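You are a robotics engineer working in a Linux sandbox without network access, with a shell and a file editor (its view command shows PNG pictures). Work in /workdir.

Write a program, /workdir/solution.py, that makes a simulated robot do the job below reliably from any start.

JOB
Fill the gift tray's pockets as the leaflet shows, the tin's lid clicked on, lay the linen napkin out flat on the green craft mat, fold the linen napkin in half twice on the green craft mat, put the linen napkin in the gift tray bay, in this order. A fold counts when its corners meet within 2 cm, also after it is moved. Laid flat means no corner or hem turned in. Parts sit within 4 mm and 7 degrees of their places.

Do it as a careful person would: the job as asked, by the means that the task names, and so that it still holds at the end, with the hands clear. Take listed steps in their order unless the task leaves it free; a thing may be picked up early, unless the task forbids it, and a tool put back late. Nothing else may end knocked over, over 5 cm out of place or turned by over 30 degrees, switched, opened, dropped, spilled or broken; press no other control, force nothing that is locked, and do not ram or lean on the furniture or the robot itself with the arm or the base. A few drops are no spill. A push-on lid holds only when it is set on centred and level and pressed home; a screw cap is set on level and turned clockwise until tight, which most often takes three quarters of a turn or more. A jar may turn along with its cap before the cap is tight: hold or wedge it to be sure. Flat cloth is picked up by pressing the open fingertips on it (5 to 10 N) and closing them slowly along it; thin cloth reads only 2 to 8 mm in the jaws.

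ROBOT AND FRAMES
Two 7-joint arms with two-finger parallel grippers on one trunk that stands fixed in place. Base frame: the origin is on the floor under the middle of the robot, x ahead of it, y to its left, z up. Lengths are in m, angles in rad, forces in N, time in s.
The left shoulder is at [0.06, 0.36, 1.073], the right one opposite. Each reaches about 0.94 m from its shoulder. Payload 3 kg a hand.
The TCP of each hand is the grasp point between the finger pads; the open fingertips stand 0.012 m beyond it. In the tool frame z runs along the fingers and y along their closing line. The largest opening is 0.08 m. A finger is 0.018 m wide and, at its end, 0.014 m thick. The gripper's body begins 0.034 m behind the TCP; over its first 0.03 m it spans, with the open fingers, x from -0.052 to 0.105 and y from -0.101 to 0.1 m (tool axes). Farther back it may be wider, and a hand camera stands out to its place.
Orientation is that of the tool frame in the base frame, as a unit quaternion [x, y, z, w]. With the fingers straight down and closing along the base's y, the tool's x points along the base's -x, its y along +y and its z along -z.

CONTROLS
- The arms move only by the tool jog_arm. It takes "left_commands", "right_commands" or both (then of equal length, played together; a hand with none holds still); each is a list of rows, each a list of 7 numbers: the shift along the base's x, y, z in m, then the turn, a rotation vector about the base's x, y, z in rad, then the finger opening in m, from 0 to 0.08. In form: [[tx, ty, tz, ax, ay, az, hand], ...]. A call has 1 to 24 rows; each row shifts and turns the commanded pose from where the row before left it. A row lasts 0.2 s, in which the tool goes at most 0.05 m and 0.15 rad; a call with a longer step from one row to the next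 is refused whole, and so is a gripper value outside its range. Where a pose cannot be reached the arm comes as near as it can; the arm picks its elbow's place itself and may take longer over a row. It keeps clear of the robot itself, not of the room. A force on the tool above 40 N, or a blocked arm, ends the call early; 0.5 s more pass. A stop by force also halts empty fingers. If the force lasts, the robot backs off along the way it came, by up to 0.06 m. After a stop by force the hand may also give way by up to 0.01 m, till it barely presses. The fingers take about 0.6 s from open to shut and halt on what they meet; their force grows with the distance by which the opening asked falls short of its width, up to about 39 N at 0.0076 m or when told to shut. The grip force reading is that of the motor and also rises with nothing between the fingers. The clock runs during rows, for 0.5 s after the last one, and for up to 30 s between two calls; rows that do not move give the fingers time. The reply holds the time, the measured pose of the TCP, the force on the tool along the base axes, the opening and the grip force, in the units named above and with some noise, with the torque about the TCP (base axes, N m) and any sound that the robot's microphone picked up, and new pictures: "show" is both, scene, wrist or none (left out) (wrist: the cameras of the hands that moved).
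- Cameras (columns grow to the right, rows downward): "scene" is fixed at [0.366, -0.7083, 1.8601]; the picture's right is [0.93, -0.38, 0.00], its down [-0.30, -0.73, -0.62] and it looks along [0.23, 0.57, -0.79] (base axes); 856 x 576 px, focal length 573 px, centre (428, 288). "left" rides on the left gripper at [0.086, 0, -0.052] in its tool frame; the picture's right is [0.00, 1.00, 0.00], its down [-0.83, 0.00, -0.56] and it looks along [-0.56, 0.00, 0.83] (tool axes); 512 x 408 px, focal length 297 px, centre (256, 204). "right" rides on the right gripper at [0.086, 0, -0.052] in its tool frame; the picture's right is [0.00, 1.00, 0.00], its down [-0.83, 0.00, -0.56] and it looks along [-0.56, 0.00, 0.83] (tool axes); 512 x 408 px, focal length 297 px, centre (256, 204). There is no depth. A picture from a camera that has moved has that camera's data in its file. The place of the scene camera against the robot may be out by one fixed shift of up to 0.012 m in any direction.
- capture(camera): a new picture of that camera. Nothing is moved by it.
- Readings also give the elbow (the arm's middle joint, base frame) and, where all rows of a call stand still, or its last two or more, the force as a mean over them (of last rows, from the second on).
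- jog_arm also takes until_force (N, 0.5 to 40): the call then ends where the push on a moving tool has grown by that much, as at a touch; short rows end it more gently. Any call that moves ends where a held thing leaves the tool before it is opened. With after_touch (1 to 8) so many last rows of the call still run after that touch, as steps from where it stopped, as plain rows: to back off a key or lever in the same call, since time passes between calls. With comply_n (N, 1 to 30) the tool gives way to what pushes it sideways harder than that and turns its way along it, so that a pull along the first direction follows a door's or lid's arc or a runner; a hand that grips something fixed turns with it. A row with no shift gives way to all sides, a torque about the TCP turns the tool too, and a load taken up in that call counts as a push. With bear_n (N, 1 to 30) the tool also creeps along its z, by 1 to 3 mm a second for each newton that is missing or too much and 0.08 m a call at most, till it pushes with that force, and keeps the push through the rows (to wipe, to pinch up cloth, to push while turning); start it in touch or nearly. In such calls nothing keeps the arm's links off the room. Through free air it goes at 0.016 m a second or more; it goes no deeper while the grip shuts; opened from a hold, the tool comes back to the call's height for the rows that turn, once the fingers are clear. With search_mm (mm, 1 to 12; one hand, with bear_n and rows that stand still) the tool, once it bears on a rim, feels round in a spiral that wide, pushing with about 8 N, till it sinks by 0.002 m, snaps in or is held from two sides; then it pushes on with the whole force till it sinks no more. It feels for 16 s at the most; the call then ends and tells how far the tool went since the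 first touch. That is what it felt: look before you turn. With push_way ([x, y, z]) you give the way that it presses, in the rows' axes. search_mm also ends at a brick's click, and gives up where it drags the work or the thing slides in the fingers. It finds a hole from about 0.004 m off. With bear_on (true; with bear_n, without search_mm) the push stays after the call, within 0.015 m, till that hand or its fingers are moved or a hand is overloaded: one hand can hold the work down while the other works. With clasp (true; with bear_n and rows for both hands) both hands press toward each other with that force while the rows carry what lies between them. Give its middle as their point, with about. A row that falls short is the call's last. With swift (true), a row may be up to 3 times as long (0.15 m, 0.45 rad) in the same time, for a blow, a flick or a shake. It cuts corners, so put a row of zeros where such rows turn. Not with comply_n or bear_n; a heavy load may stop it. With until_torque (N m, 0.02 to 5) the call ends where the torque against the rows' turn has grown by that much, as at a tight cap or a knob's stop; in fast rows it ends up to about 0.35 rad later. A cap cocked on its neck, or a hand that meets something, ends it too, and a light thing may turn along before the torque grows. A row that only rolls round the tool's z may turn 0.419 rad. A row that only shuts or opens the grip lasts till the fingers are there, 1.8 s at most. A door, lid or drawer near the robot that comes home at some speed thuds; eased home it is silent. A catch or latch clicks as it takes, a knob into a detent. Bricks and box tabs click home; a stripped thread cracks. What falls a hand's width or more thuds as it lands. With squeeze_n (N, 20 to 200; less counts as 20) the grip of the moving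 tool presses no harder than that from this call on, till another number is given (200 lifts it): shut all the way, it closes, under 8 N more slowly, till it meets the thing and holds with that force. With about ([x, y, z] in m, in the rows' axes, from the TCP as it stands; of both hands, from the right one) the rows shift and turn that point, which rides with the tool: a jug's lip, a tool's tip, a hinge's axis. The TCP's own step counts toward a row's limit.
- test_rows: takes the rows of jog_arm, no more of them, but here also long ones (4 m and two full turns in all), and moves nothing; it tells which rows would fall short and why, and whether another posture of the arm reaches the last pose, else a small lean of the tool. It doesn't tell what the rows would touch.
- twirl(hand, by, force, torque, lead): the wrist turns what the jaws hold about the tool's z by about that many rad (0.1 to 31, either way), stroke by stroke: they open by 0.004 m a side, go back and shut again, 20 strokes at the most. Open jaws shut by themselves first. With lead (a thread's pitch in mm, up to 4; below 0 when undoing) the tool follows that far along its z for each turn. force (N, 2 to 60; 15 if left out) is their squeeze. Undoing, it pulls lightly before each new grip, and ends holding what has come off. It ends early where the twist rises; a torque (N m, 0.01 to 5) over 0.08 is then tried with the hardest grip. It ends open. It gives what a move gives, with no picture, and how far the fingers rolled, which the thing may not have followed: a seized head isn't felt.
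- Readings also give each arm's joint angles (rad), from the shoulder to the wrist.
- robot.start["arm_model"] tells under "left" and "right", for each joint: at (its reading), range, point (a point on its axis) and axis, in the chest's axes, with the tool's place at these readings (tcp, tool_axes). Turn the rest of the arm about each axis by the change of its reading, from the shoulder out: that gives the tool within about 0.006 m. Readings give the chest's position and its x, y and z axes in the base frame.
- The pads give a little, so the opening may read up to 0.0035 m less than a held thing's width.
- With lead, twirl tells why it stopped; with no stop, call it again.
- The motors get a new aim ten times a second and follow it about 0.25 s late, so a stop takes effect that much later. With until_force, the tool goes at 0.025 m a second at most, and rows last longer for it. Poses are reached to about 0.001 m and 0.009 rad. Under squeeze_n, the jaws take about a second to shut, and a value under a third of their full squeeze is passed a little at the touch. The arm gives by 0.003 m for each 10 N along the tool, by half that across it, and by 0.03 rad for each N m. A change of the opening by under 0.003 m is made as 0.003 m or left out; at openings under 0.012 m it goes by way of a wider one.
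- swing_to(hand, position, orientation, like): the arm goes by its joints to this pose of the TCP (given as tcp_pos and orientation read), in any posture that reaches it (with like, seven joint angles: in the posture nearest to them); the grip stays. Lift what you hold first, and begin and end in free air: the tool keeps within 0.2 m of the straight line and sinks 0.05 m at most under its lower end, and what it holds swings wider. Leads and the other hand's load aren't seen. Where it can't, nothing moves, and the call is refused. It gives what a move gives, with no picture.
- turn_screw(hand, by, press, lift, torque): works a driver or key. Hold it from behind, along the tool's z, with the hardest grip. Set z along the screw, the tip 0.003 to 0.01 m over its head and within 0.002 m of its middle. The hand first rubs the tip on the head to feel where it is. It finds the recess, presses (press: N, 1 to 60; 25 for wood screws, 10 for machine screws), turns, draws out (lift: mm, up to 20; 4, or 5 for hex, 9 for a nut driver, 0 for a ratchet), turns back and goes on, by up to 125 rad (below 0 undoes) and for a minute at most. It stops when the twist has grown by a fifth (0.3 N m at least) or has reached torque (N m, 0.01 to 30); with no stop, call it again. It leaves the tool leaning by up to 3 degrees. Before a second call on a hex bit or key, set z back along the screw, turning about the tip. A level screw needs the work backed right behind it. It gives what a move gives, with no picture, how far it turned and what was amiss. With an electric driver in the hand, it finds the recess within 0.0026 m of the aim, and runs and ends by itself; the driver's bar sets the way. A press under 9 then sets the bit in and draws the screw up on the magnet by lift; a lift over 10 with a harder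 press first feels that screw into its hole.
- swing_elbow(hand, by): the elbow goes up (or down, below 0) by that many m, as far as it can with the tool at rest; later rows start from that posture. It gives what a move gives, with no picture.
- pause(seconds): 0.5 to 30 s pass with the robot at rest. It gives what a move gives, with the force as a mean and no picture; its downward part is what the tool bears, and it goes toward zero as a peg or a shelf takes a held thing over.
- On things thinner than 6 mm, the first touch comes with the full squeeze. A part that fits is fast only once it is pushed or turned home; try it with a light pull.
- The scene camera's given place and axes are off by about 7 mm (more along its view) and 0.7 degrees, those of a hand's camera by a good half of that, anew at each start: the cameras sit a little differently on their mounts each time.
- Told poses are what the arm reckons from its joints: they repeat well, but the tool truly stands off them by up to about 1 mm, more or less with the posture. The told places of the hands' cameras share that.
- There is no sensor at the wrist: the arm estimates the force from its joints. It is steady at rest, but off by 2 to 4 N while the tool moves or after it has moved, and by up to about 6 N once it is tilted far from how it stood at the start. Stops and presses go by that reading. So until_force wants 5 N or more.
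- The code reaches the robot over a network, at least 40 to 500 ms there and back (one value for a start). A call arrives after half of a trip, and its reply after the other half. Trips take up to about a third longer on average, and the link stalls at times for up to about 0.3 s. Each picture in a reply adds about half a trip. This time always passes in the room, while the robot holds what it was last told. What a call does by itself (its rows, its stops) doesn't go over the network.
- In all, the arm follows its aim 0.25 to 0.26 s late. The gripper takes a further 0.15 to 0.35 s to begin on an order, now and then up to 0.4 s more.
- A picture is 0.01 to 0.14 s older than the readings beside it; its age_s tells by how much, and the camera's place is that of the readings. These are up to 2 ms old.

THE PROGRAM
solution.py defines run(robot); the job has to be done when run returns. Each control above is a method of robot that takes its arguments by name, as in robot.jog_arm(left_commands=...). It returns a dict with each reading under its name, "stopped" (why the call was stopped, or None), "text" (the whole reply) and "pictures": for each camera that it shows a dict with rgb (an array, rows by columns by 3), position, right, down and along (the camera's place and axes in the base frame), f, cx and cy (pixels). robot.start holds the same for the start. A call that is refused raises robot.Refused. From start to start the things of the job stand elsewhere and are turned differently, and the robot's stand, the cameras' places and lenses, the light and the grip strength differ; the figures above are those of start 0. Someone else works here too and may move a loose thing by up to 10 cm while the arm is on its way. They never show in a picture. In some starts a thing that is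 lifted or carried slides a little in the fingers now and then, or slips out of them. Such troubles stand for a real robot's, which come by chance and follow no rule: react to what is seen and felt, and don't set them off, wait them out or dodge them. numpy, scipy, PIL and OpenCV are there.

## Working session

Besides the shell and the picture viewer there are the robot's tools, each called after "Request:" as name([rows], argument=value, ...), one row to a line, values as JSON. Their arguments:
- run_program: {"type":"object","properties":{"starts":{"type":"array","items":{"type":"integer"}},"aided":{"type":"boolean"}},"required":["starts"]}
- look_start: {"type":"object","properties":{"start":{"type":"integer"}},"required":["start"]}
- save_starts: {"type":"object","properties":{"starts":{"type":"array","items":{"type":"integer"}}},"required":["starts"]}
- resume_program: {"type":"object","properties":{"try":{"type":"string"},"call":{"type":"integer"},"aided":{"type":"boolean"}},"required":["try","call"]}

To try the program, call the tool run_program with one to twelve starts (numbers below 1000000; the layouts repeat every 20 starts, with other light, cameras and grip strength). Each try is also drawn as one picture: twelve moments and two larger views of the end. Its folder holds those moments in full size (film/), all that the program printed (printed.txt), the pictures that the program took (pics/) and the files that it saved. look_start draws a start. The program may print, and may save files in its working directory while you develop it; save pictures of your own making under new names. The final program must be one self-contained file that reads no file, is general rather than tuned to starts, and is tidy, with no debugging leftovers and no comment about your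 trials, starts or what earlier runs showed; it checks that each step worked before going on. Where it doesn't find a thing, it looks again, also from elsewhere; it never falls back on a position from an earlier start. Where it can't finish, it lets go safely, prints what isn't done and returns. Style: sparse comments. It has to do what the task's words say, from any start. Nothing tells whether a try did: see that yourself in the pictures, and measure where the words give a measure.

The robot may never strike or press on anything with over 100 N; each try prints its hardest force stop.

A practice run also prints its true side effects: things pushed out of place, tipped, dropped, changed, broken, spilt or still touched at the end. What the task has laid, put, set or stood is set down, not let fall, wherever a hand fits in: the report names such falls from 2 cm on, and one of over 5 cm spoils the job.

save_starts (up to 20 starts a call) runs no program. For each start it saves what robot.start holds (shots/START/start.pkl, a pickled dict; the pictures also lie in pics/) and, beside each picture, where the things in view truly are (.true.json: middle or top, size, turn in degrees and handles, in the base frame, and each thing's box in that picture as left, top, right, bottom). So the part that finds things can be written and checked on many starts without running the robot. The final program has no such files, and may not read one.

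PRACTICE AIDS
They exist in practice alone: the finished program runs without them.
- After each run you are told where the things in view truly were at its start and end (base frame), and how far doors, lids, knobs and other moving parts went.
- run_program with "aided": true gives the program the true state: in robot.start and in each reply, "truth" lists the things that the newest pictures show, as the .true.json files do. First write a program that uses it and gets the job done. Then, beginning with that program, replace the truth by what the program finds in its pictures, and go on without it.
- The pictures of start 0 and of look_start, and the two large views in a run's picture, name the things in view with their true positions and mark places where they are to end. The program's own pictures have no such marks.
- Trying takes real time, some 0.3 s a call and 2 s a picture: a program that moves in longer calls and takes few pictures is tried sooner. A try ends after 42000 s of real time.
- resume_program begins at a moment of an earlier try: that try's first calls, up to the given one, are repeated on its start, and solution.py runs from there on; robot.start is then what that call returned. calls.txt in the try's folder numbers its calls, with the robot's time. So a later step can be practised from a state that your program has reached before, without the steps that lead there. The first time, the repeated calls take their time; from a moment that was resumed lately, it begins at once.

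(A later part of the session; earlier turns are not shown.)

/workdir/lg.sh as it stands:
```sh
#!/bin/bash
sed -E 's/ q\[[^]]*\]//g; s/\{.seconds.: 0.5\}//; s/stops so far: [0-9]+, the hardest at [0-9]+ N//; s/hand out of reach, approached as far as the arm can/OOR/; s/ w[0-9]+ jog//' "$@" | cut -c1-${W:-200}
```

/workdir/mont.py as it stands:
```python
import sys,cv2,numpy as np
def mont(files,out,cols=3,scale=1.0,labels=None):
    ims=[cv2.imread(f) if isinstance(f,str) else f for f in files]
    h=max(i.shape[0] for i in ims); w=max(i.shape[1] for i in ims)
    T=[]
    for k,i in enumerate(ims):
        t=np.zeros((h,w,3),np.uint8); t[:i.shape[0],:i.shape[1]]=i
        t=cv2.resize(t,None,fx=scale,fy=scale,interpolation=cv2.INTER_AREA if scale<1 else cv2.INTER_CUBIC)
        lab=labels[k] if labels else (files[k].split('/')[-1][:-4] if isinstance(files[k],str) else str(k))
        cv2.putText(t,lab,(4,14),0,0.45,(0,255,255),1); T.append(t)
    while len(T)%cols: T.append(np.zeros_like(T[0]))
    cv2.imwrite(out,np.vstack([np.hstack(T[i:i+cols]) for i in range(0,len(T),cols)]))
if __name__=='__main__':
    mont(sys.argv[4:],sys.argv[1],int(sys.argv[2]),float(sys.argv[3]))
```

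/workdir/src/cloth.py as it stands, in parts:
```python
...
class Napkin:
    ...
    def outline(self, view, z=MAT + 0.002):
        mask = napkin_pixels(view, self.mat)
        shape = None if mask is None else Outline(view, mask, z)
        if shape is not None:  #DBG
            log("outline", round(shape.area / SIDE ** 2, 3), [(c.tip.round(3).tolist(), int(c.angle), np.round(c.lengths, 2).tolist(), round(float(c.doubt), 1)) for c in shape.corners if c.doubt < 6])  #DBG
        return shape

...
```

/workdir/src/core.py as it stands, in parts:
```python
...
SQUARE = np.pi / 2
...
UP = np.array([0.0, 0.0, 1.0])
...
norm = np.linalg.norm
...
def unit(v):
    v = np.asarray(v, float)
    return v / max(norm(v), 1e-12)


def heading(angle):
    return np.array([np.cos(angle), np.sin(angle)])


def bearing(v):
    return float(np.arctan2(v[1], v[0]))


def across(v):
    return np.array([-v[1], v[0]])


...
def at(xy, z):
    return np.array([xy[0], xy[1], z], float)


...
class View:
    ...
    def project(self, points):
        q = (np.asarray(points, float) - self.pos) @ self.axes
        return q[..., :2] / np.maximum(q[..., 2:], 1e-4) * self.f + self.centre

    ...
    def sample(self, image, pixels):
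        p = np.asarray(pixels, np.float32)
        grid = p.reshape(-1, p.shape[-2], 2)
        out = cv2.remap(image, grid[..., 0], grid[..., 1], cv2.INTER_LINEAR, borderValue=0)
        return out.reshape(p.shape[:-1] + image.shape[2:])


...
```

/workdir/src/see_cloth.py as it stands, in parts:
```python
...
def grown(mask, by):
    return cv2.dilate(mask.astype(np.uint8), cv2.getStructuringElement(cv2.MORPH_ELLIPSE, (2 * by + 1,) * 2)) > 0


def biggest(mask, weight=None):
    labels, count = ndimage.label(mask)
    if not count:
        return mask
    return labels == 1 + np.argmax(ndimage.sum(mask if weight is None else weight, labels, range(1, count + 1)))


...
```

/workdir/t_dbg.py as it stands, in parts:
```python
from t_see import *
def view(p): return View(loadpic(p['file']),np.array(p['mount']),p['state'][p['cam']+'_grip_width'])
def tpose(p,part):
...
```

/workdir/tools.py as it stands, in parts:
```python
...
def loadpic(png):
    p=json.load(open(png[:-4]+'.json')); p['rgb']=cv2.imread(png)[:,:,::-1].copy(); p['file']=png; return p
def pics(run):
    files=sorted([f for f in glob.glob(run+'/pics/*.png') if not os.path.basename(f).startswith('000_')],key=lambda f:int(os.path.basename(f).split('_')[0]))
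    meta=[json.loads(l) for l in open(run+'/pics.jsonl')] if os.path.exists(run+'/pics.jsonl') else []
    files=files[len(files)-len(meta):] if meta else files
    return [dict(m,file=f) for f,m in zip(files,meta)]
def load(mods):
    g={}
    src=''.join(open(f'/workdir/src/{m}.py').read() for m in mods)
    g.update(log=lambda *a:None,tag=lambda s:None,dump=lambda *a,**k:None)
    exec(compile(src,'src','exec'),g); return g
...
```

View /workdir/v/a.png

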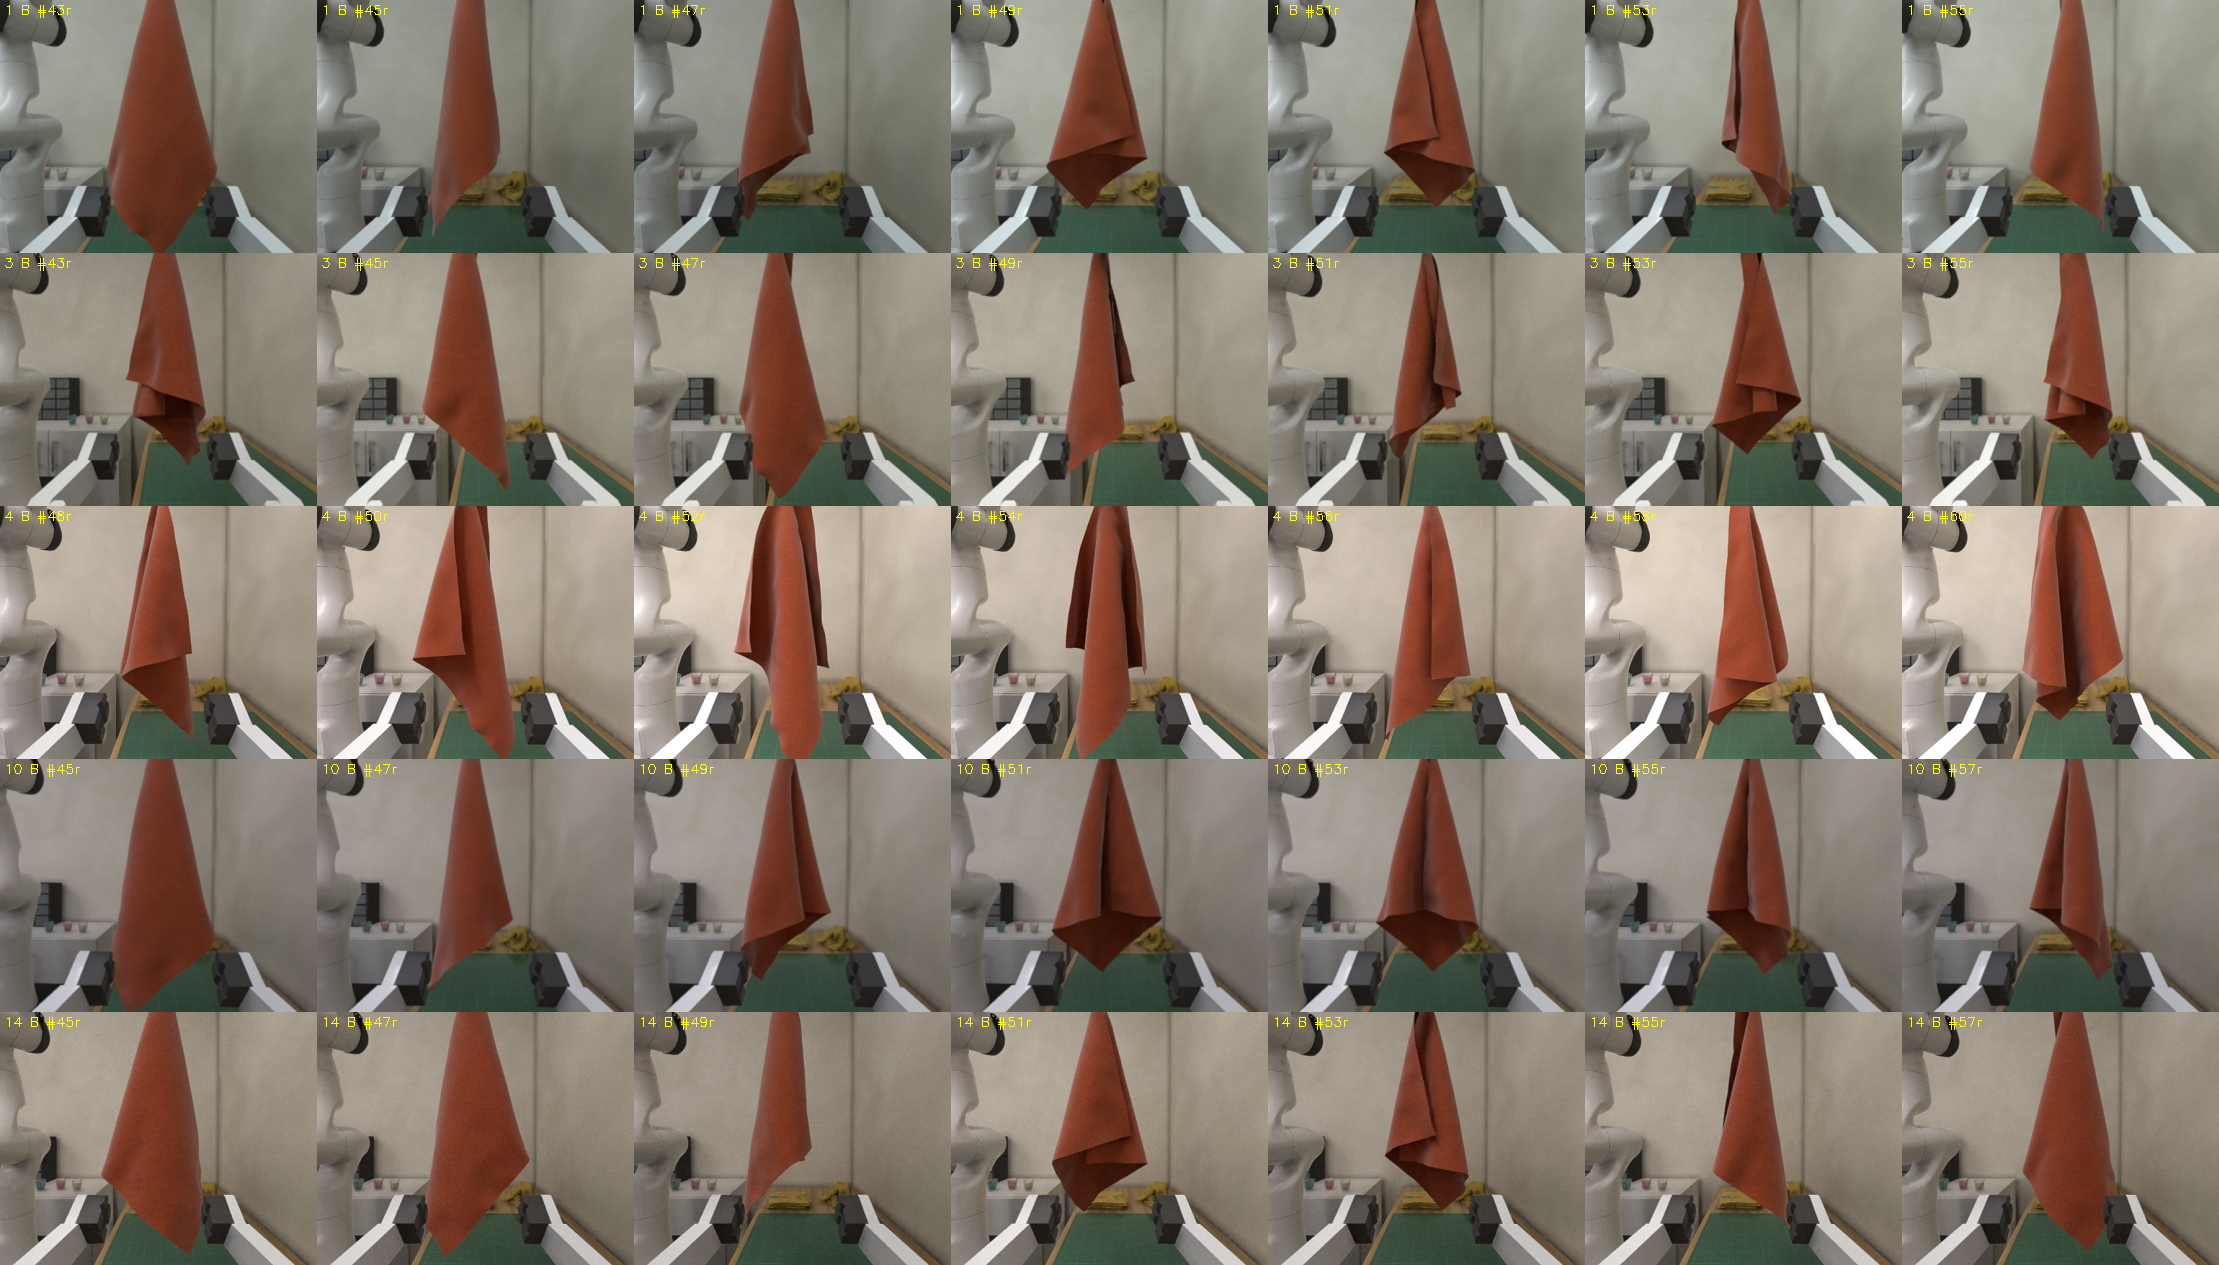

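```bash
cd /workdir && python3 tools.py '034_start1,034_start3,034_start10,034_start11,034_start14' B2,lay,o2 9 0.5
```

```text
(no output)
```

View /workdir/v/a.png

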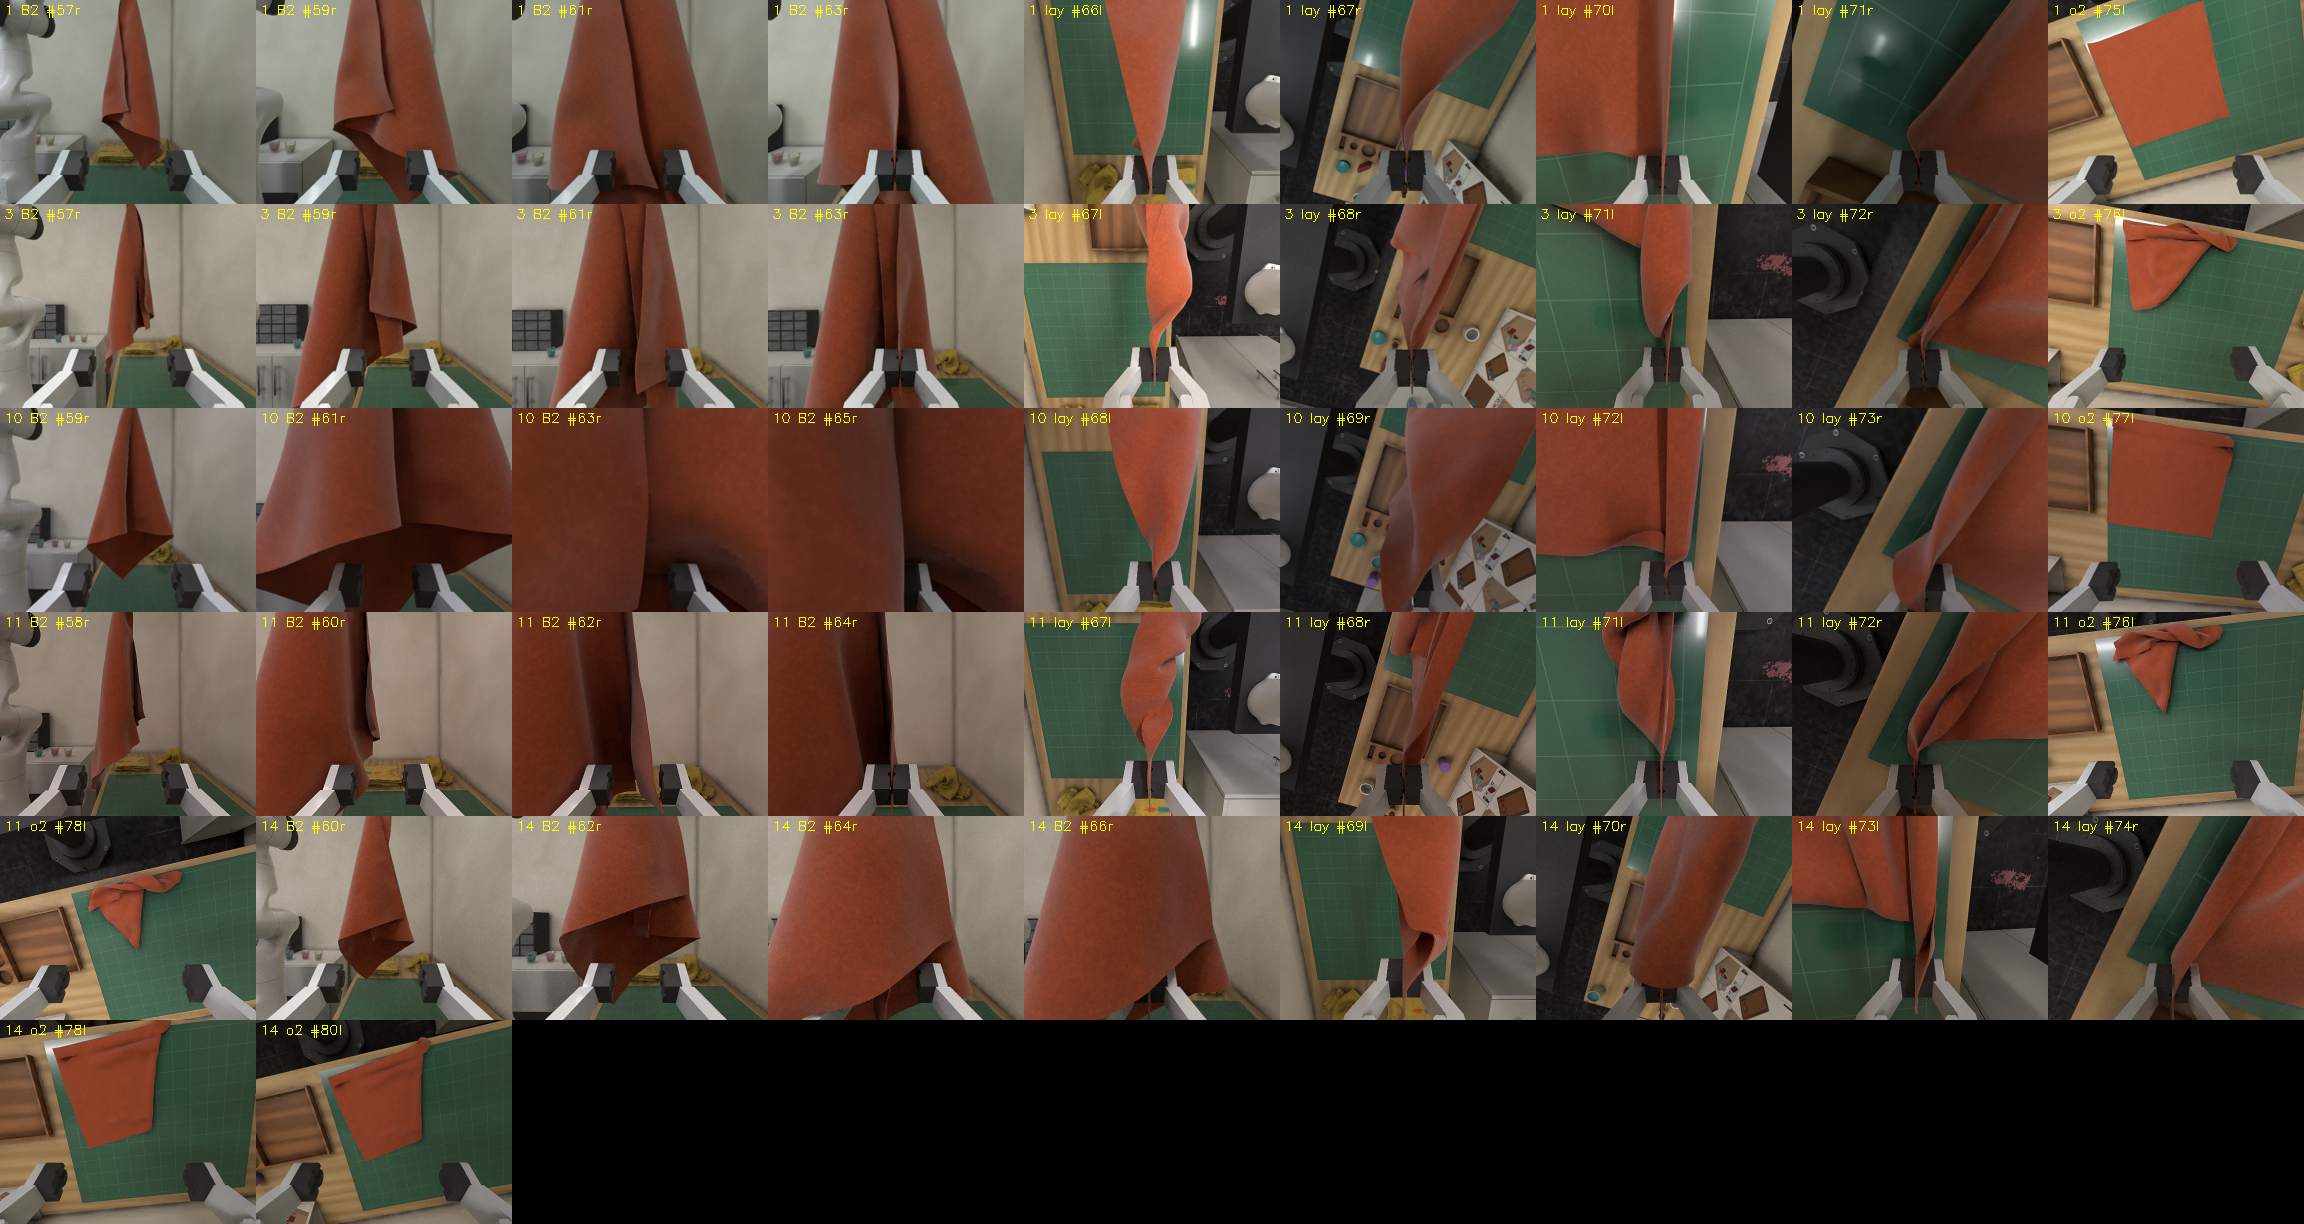

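```bash
cd /workdir && cat > t_cone.py <<'E'
import sys
from tools import *
g=load(['core','see_cloth'])
def truth(p): return np.array([t for t in p['truth'] if t['name']=='linen napkin'][0]['own_corners'])
if __name__=='__main__':
    F=[];L=[]
    for r in sys.argv[1].split(','):
        for p in pics('runs/'+r):
            if p['tag'] in sys.argv[2].split(','):
                v=g['View'](loadpic(p['file'])); c=truth(p); c=c[np.argsort(-c[:,2])]; px=v.project(c)
                red=v.light[...,0]-v.light[...,1]; m=red>0.45; l=cv2.GaussianBlur(v.light[...,0],(0,0),0.8)
                gx=cv2.Sobel(l,cv2.CV_32F,1,0)/8; gy=cv2.Sobel(l,cv2.CV_32F,0,1)/8
                im=cv2.cvtColor(np.uint8(255-np.clip(np.sqrt(np.hypot(gx,gy)/0.15),0,1)*255),cv2.COLOR_GRAY2BGR); im[~m]=im[~m]*[1,.8,.6]
                for q,col in zip(px[1:3],((0,0,255),(0,160,0))): cv2.circle(im,tuple(np.int32(q.round())),7,col,1)
                F.append(im[40:330,150:370]);L.append(f"{r.split('start')[-1]} #{p['call']}")
    mont(F,'v/a.png',int(sys.argv[3]),float(sys.argv[4]),L)
E
python3 t_cone.py 034_start1,034_start3,034_start0,034_start6,034_start11,034_start14 B 14 0.7; grep -h -A3 "^cone -90" runs/034_start{1,3,0,6,11,14}/log.txt | tr -d '\n' | sed 's/cone/\ncone/g; s/  */ /g; s/\.[0-9]*//g'
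```

```text
cone -90 [[ -50 10 -314] [ 19 73 -448] [ 17 -39 -285] [ -0 -0 14]]--
cone -90 [[ 11 -35 -275] [ -58 60 -442] [ 33 -4 -325] [ -0 -8 6]]--
cone -90 [[ -59 -3 -258] [ 48 61 -431] [ 34 -8 -310] [ -1 -15 15]]--
cone -90 [[ -28 -29 -260] [ 55 19 -429] [ -44 45 -312] [ 6 -18 11]]--
cone -90 [[ -55 -8 -272] [ 43 62 -443] [ 40 -15 -319] [ -0 -7 13]]--
cone -90 [[ -53 19 -311] [ 33 78 -431] [ 13 -47 -264] [ -3 -13 17]]
```

View /workdir/v/a.png

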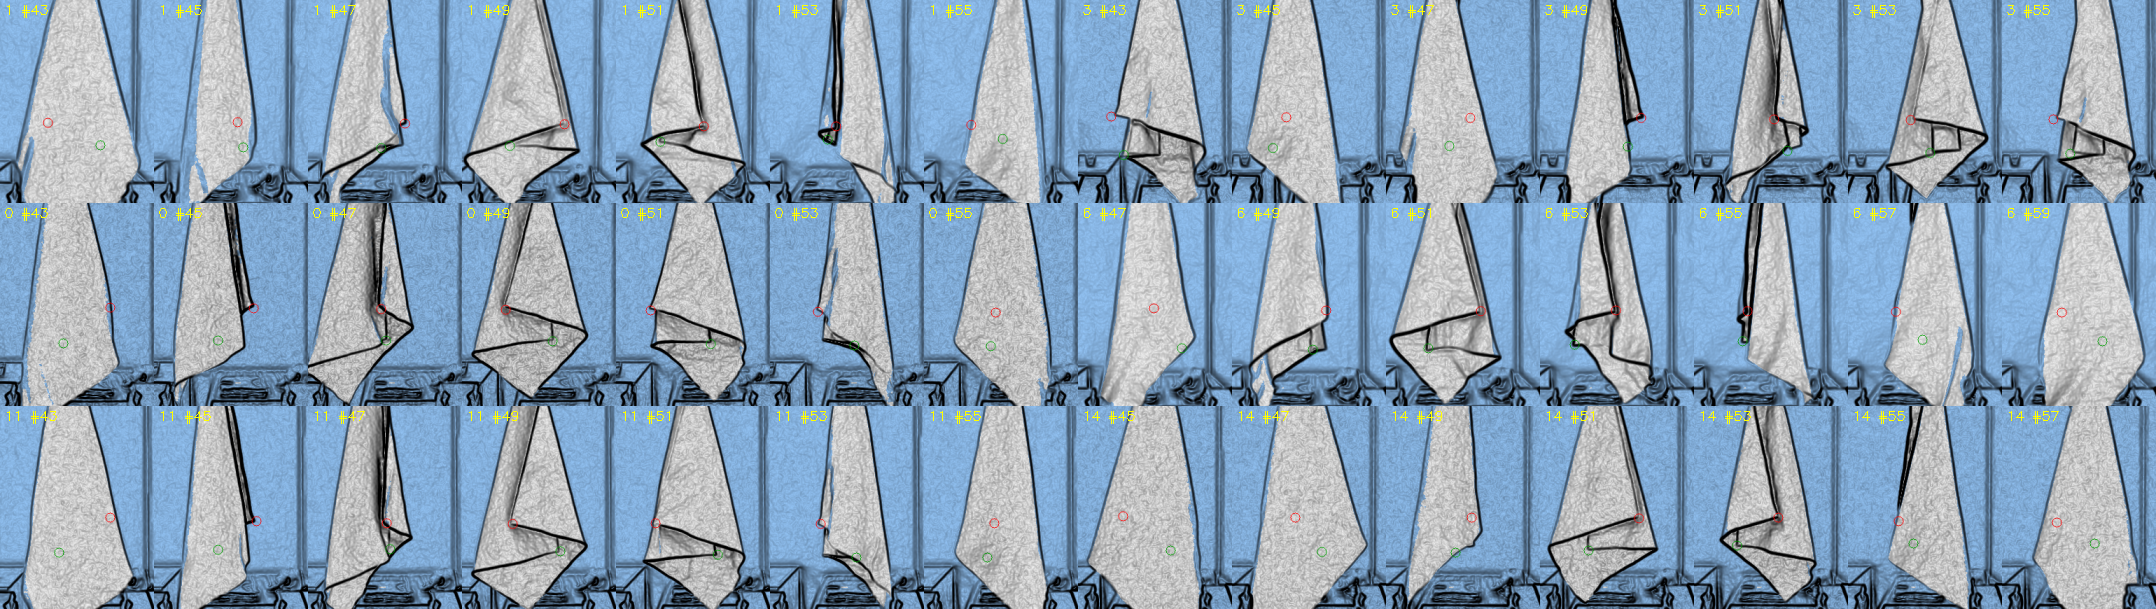

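```bash
cd /workdir && cat runs/023_start14/printed.txt | cut -c1-600; python3 - <<'E'
from t_cone import *
from scipy.spatial.transform import Rotation as Rot
for k in (1,3,14):
    P=[p for p in pics(f'runs/034_start{k}') if p['tag']=='B']; out=[]
    for p,yaw in zip(P,(90,45,0,-45,-90,-135,-180)):
        c=truth(p); c=c[np.argsort(-c[:,2])]; S=np.array([0.48,{1:0.12,3:0.17,14:0.17}[k],1.36])
        out.append(np.int32(Rot.from_euler('z',-yaw,degrees=True).apply(c[1]-S)*1000).tolist())
    print(k,out)
F=[];L=[]
for k,t in ((9,'A'),(5,'C'),(4,'B2'),(1,'A'),(1,'C')):
    P=[p for p in pics(f'runs/034_start{k}') if p['tag']==t]
    for p in (P[1:7] if t!='B2' else P+P[-2:]):
        im=cv2.imread(p['file']); v=g['View'](loadpic(p['file']))
        for q in v.project(truth(p)): cv2.circle(im,tuple(np.int32(np.clip(q,-999,999))),4,(0,255,255),1)
        F.append(im);L.append(f"{k} {t} #{p['call']}")
mont(F,'v/a.png',6,0.6,L)
E
```

```text
0.22 G!A 0.31 G0.94 L1.0 @66 e [[0, -6], [1, -4]] e [[4, -11], [-9, -10]] e [[33, -31], [-25, -32]] e [[-7, -8], [37, -17]] F1 [8, 25] h30 W [7, 17] h19 e [[4, -8]] e [[-10, 5]] e [[4, -6]] e [[-6, 0]] F2 two [8, 10, 24, 27, 30, 32] h26 T2 [21, 30, 31, 35, 40, 56] h34 
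1 [[19, 44, -283], [40, 17, -283], [38, 20, -284], [35, 25, -284], [40, 18, -285], [39, 22, -285], [40, 20, -285]]
3 [[-38, 55, -271], [10, 61, -273], [20, 48, -275], [31, 31, -274], [35, 10, -275], [33, 10, -276], [34, -2, -276]]
14 [[-7, 44, -261], [9, 37, -263], [20, 34, -263], [31, 24, -264], [47, 14, -264], [40, -9, -269], [32, -18, -271]]
```

View /workdir/v/a.png

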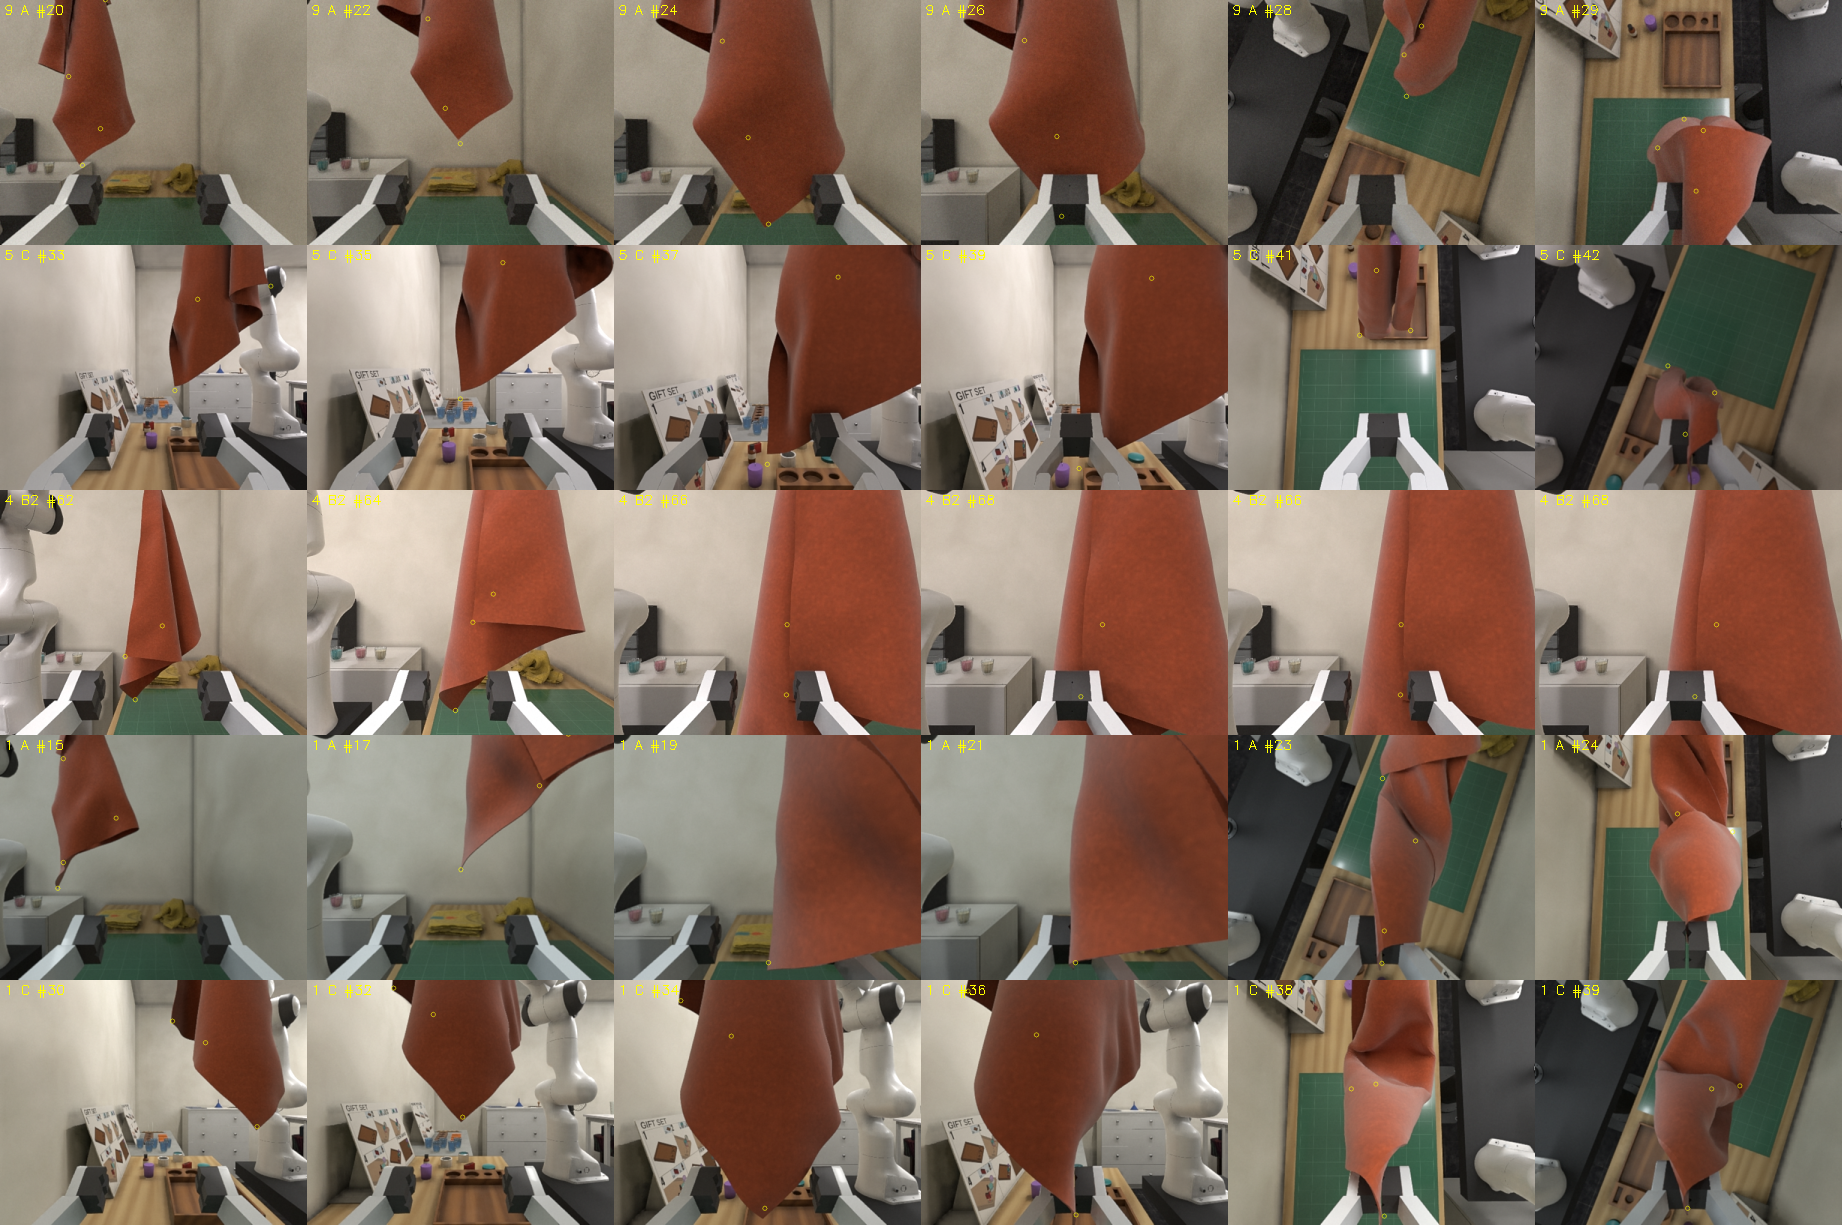

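```bash
cd /workdir && python3 - <<'E'
from t_cone import *
for k in (1,3,14,0,6,11,10,4):
    for t in ('A','C','B2'):
        P=[p for p in pics(f'runs/034_start{k}') if p['tag']==t][:3 if t!='B2' else 2]
        c=[truth(p) for p in P]; o=np.argsort(c[-1][:,2])
        print(k,t,[np.int32((c[-1]-c[-2])[o[:3]]*1000).tolist()], end=' | ')
    print()
E
./lg.sh runs/034_start14/log.txt | grep -v "^ \[" | grep -v " pic " | sed -n '8,50p' | cut -c1-150
```

```text
1 A [[[0, 0, 0], [0, 0, 0], [0, 0, 0]]] | 1 C [[[0, 0, 0], [0, 1, 0], [0, 2, 0]]] | 1 B2 [[[-8, 7, 0], [0, -8, 0], [9, 2, 0]]] | 
3 A [[[0, 0, 0], [0, 0, 0], [-1, 1, 0]]] | 3 C [[[-1, -1, 0], [0, -1, 0], [0, 2, 0]]] | 3 B2 [[[5, 19, 1], [-6, -10, 0], [-12, -8, 1]]] | 
14 A [[[-1, 0, 0], [0, 0, 0], [-1, 0, 0]]] | 14 C [[[-1, 0, 0], [-2, 0, 0], [1, 0, 0]]] | 14 B2 [[[-11, -6, 1], [7, -3, 0], [1, 6, 0]]] | 
0 A [[[-1, 0, 0], [0, 0, 0], [0, 0, 0]]] | 0 C [[[0, 0, 0], [0, -1, 0], [0, 0, 0]]] | 0 B2 [[[2, 2, -1], [1, 0, 0], [-7, 2, -1]]] | 
6 A [[[1, 1, 0], [1, 0, 0], [0, 0, 0]]] | 6 C [[[2, -1, 0], [-2, 1, 0], [-1, 1, 0]]] | 6 B2 [[[6, 2, 0], [-7, 3, 0], [-2, -4, 0]]] | 
11 A [[[0, 0, 0], [0, 1, 0], [0, 1, 0]]] | 11 C [[[1, 1, 0], [0, 1, 0], [-1, 1, 0]]] | 11 B2 [[[2, 6, 0], [3, -4, -1], [-4, -4, 0]]] | 
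10 A [[[0, 0, 0], [0, 1, 1], [-1, -1, 0]]] | 10 C [[[3, -1, 0], [-1, 5, 0], [1, 6, -2]]] | 10 B2 [[[-4, -1, 0], [-1, -2, 0], [0, -1, 0]]] | 
4 A [[[0, 0, 0], [-1, 0, 0], [0, 0, 0]]] | 4 C [[[0, -5, 0], [1, 1, 0], [1, -3, -1]]] | 4 B2 [[[-9, -10, -1], [9, -1, 0], [-13, 4, 0]]] | 
outline 0.205 [([0.656, -0.11], 119, [0.03, 0.02], 5.9), ([0.687, -0.117], 71, [0.03, 0.03], 3.9)]
## P
8 t9.6  L [0.6675, -0.0024, 0.8532] F[0.8, -1.4, 1.9] g0.04 0.1N
9 t12.1 {'squeeze_n': 200} L [0.668, -0.0025, 0.7985] F[-0.8, -0.2, 2.2] g0.0018 27.0N
top 0.045 0.0018
10 t14.9  L [0.6379, 0.0279, 1.1506] F[-1.5, -2.8, 1.0] g0.0018 27.2N
11 t17.9  L [0.4793, 0.1697, 1.3609] F[-1.0, -4.9, 1.1] g0.0018 27.2N
## A
12 t20.9  R [0.48, -0.19, 1.1003] F[0.0, -1.8, -0.2] g0.05 0.0N
13 t24.3  R [0.4798, -0.0701, 1.0303] F[1.5, -3.3, -3.3] g0.05 0.1N
15 t26.3  L [0.4799, 0.17, 1.3405] F[-2.1, -4.2, -0.6] g0.0018 27.0N
16 t27.6  R [0.5792, -0.03, 1.0309] F[-1.1, -3.5, -2.4] g0.05 0.0N
18 t30.0  R [0.4368, 0.1578, 1.003] F[-0.9, -2.4, -1.7] g0.05 0.0N
20 t31.8  R [0.4359, 0.2067, 1.0466] F[1.2, -3.1, -3.4] g0.05 0.0N
22 t33.5 {'squeeze_n': 200} R [0.4359, 0.2066, 1.0468] F[1.0, -3.1, -3.4] g0.0018 27.0N
24 t37.5  L [0.4795, 0.2798, 1.3311] F[-0.9, -3.8, 1.3] g0.0018 27.2N R [0.4807, 0.0592, 1.3314] F[1.5, -0.8, -1.6] g0.0018 27.0N
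27 t40.1  L [0.4795, 0.4103, 1.3011] F[-2.5, -2.8, 1.8] g0.0503 0.0N
28 t41.9  R [0.481, 0.1693, 1.4318] F[1.7, -3.6, -1.8] g0.0018 26.6N
## C
29 t44.9  L [0.4798, 0.4105, 1.0016] F[-2.8, -6.2, 1.2] g0.0503 0.0N
31 t46.3  L [0.5805, 0.3707, 1.0035] F[-4.5, -3.8, 0.3] g0.0503 0.1N
33 t48.3  L [0.4349, 0.282, 1.0173] F[-2.5, -5.1, -0.1] g0.0503 0.1N
35 t50.1  L [0.4345, 0.2323, 1.061] F[-4.5, -4.2, -1.2] g0.0503 0.0N
37 t52.1 {'squeeze_n': 200} L [0.4345, 0.2324, 1.0609] F[-4.4, -4.5, -1.1] g0.0018 27.2N
39 t56.1  L [0.4806, 0.2807, 1.3303] F[-1.2, -3.8, -0.6] g0.0018 27.5N R [0.4801, 0.0598, 1.3309] F[1.3, -1.9, 2.0] g0.0018 26.7N
42 t58.8  R [0.4803, -0.0706, 1.301] F[1.5, -0.6, 0.8] g0.05 0.0N
43 t60.5  L [0.4805, 0.1703, 1.3603] F[0.8, -1.2, 0.2] g0.0018 26.8N
## B
44 t63.6  R [0.4808, -0.0709, 1.0511] F[0.8, -4.1, -3.5] g0.05 0.1N
46 t66.3  L [0.48, 0.1704, 1.3604] F[1.5, -3.0, -0.1] g0.0018 27.1N
cone 45 [[  23.   -29.4 -313.4]
48 t69.1  L [0.4801, 0.1701, 1.3605] F[-0.5, -0.5, -0.6] g0.0018 27.0N
cone 0 [[  -7.1  -39.1 -313.5]
50 t71.9  L [0.4805, 0.1702, 1.3609] F[0.6, -0.6, -1.0] g0.0018 26.9N
cone -45 [[ -38.5  -24.2 -312.9]
52 t74.7  L [0.4804, 0.1704, 1.3607] F[-1.1, -1.6, 0.3] g0.0018 27.0N
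cone -90 [[ -53.4   19.6 -311.7]
54 t77.5  L [0.4804, 0.1705, 1.3604] F[-1.2, -1.4, 1.3] g0.0018 27.0N
cone -135 [[ -17.4   60.5 -311.4]
56 t80.2  L [0.4803, 0.1702, 1.3608] F[-0.9, -1.3, 0.2] g0.0018 26.8N
cone -180 [[  33.7   52.8 -311.8]
58 t85.8  L [0.48, 0.1704, 1.3611] F[-0.4, -2.0, 1.2] g0.0018 26.7N
59 t87.5  L [0.48, 0.1702, 1.3611] F[-0.4, -2.0, 1.3] g0.0018 27.0N
```

```bash
cd /workdir && cp src/cloth.py src/cloth_v4.py && cp src/see_cloth.py src/see_cloth_v4.py && cat > src/see_air.py <<'E'


# ---------------------------------------------------------------- seeing the napkin hang

class Screen:
    """A view redrawn on an upright plane that faces the camera; columns run to the right, rows downward."""
    STEP = 0.001

    def __init__(self, view, top, depth):
        self.view, self.top = view, np.asarray(top, float)
        self.way = bearing(self.top - view.pos)
        self.axes = np.array([at(-across(heading(self.way)), 0), -UP])
        self.half = int(0.15 / self.STEP)
        pixels = view.project(self.world(np.stack(np.meshgrid(np.arange(2 * self.half + 1), np.arange(depth / self.STEP)), -1)))
        self.light, self.clear = view.sample(view.light, pixels), view.sample(view.clear, pixels) > 0.99
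        red = cv2.GaussianBlur(self.light[..., 0] - self.light[..., 1], (0, 0), 1)
        wall = np.median(view.light[:200, :, 0] - view.light[:200, :, 1])
        sure = biggest(ndimage.binary_opening(self.clear & (red > min(wall, 0.12) + 0.42), iterations=2))
        self.cloth = biggest(self.clear & (red > min(wall, 0.12) + 0.27) & grown(sure, 8), sure)

    def world(self, cells):
        return self.top + (np.asarray(cells, float) - [self.half, 0]) * self.STEP @ self.axes

    def cell(self, point):
        ray, normal = point - self.view.pos, at(heading(self.way), 0)
        point = self.view.pos + ray * ((self.top - self.view.pos) @ normal) / (ray @ normal)
        return self.axes @ (point - self.top) / self.STEP + [self.half, 0]

    def lowest(self):
        """The lowest point of the cloth and the cloth's width 2.5 cm above it, or None."""
        rows, columns = np.nonzero(self.cloth)
        if len(rows) < 1000:
            return None
        tip = np.array([columns[rows >= rows.max() - 1].mean(), rows.max()])
        return self.world(tip), self.STEP * np.sum((rows == rows.max() - 25) & (np.abs(columns - tip[0]) < 50))

    def ridge(self, slope, angle, near, far):
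        """For each cell, how much of an edge runs from it in that direction."""
        way = heading(angle)
        edge = np.clip(np.abs(slope @ across(way)) - 0.7 * np.abs(slope @ way) - 0.004, 0, 0.03) / 0.03
        kernel = np.zeros((2 * far + 1,) * 2, np.float32)
        cv2.line(kernel, *(tuple(np.int32(np.round(far + way * d)).tolist()) for d in (near, far)), 1.0)
        return cv2.filter2D(np.float32(edge), -1, kernel / kernel.sum(), borderType=cv2.BORDER_CONSTANT)

    def flaps(self):
        """Places where a hanging hem meets a level one, highest first, with the side on which the flap lies and its depth in the outline."""
        shade = cv2.GaussianBlur(self.light[..., 1], (0, 0), 0.8)
        slope = np.stack(np.gradient(shade)[::-1], -1) * (grown(self.cloth, 3) & ~grown(~self.clear, 3))[..., None]
        hanging = np.max([self.ridge(slope, a, 3, 36) - 0.3 * self.ridge(slope, a + np.pi, 4, 9)
                          for a in np.radians(np.arange(-115, -64, 3))], 0)
        inside, found = ndimage.distance_transform_edt(ndimage.binary_fill_holes(self.cloth)) * self.STEP, []
        for side in (-1, 1):
            level = np.max([self.ridge(slope, a, 3, 15) - 0.8 * self.ridge(slope, a + np.pi, 3, 8)
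                            for a in SQUARE - side * np.radians(np.arange(48, 115, 6))], 0)
            score = cv2.GaussianBlur(np.float32(np.clip(level, 0, 1) * np.sqrt(np.clip(hanging, 0, 1))), (0, 0), 1.2)
            for row, column in np.argwhere((score == ndimage.maximum_filter(score, 15)) & (score > 0.22)):
                found.append((self.world([column, row]), side, inside[row, column], score[row, column]))
        return sorted(found, key=lambda f: -f[0][2])


def crossing(screens, points, weights=None):
    """The point nearest to the rays through points on the screens, and the worst miss."""
    rays = [(s.view.pos, np.eye(3) - np.outer(*[unit(p - s.view.pos)] * 2)) for s, p in zip(screens, points)]
    weights = np.ones(len(rays)) if weights is None else weights
    point = np.linalg.solve(sum(w * m for w, (_, m) in zip(weights, rays)), sum(w * m @ eye for w, (eye, m) in zip(weights, rays)))
    return point, max(norm(m @ (point - eye)) for eye, m in rays)
E
cat > t_flap.py <<'E'
import sys,time
from tools import *
from t_cone import truth
g=load(['core','see_cloth','see_air'])
F=[];L=[]
for r in sys.argv[1].split(','):
    for p in pics('runs/'+r):
        if p['tag'] in sys.argv[2].split(','):
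            v=g['View'](loadpic(p['file']),np.array(p['mount']),p['state'][p['cam']+'_grip_width']); c=truth(p); c=c[np.argsort(-c[:,2])]
            t=time.time(); s=g['Screen'](v,c[0]-[0,0,0.17],0.22); fl=s.flaps(); t=time.time()-t
            im=np.uint8(np.clip(np.exp(s.light)*1.3,0,255))[...,::-1].copy()
            for q,col in zip(c[1:3],((255,255,0),(0,200,0))): cv2.circle(im,tuple(np.int32(s.cell(q).round())),7,col,1)
            for pt,side,ins,sc in fl:
                q=np.int32(s.cell(pt).round()); cv2.line(im,tuple(q),tuple(q+[side*12,0]),(255,255,255),1); cv2.putText(im,'%d'%(sc*100),tuple(q+[-10-side*14,-2]),0,0.35,(255,0,0),1)
            F.append(im[:,50:250]);L.append(f"{r.split('start')[-1]} #{p['call']}")
print(t); mont(F,'v/a.png',int(sys.argv[3]),float(sys.argv[4]),L)
E
python3 t_flap.py 034_start1,034_start3,034_start0,034_start6,034_start11,034_start14,034_start4,034_start10 B 14 0.78
```

```text
0.23022985458374023
```

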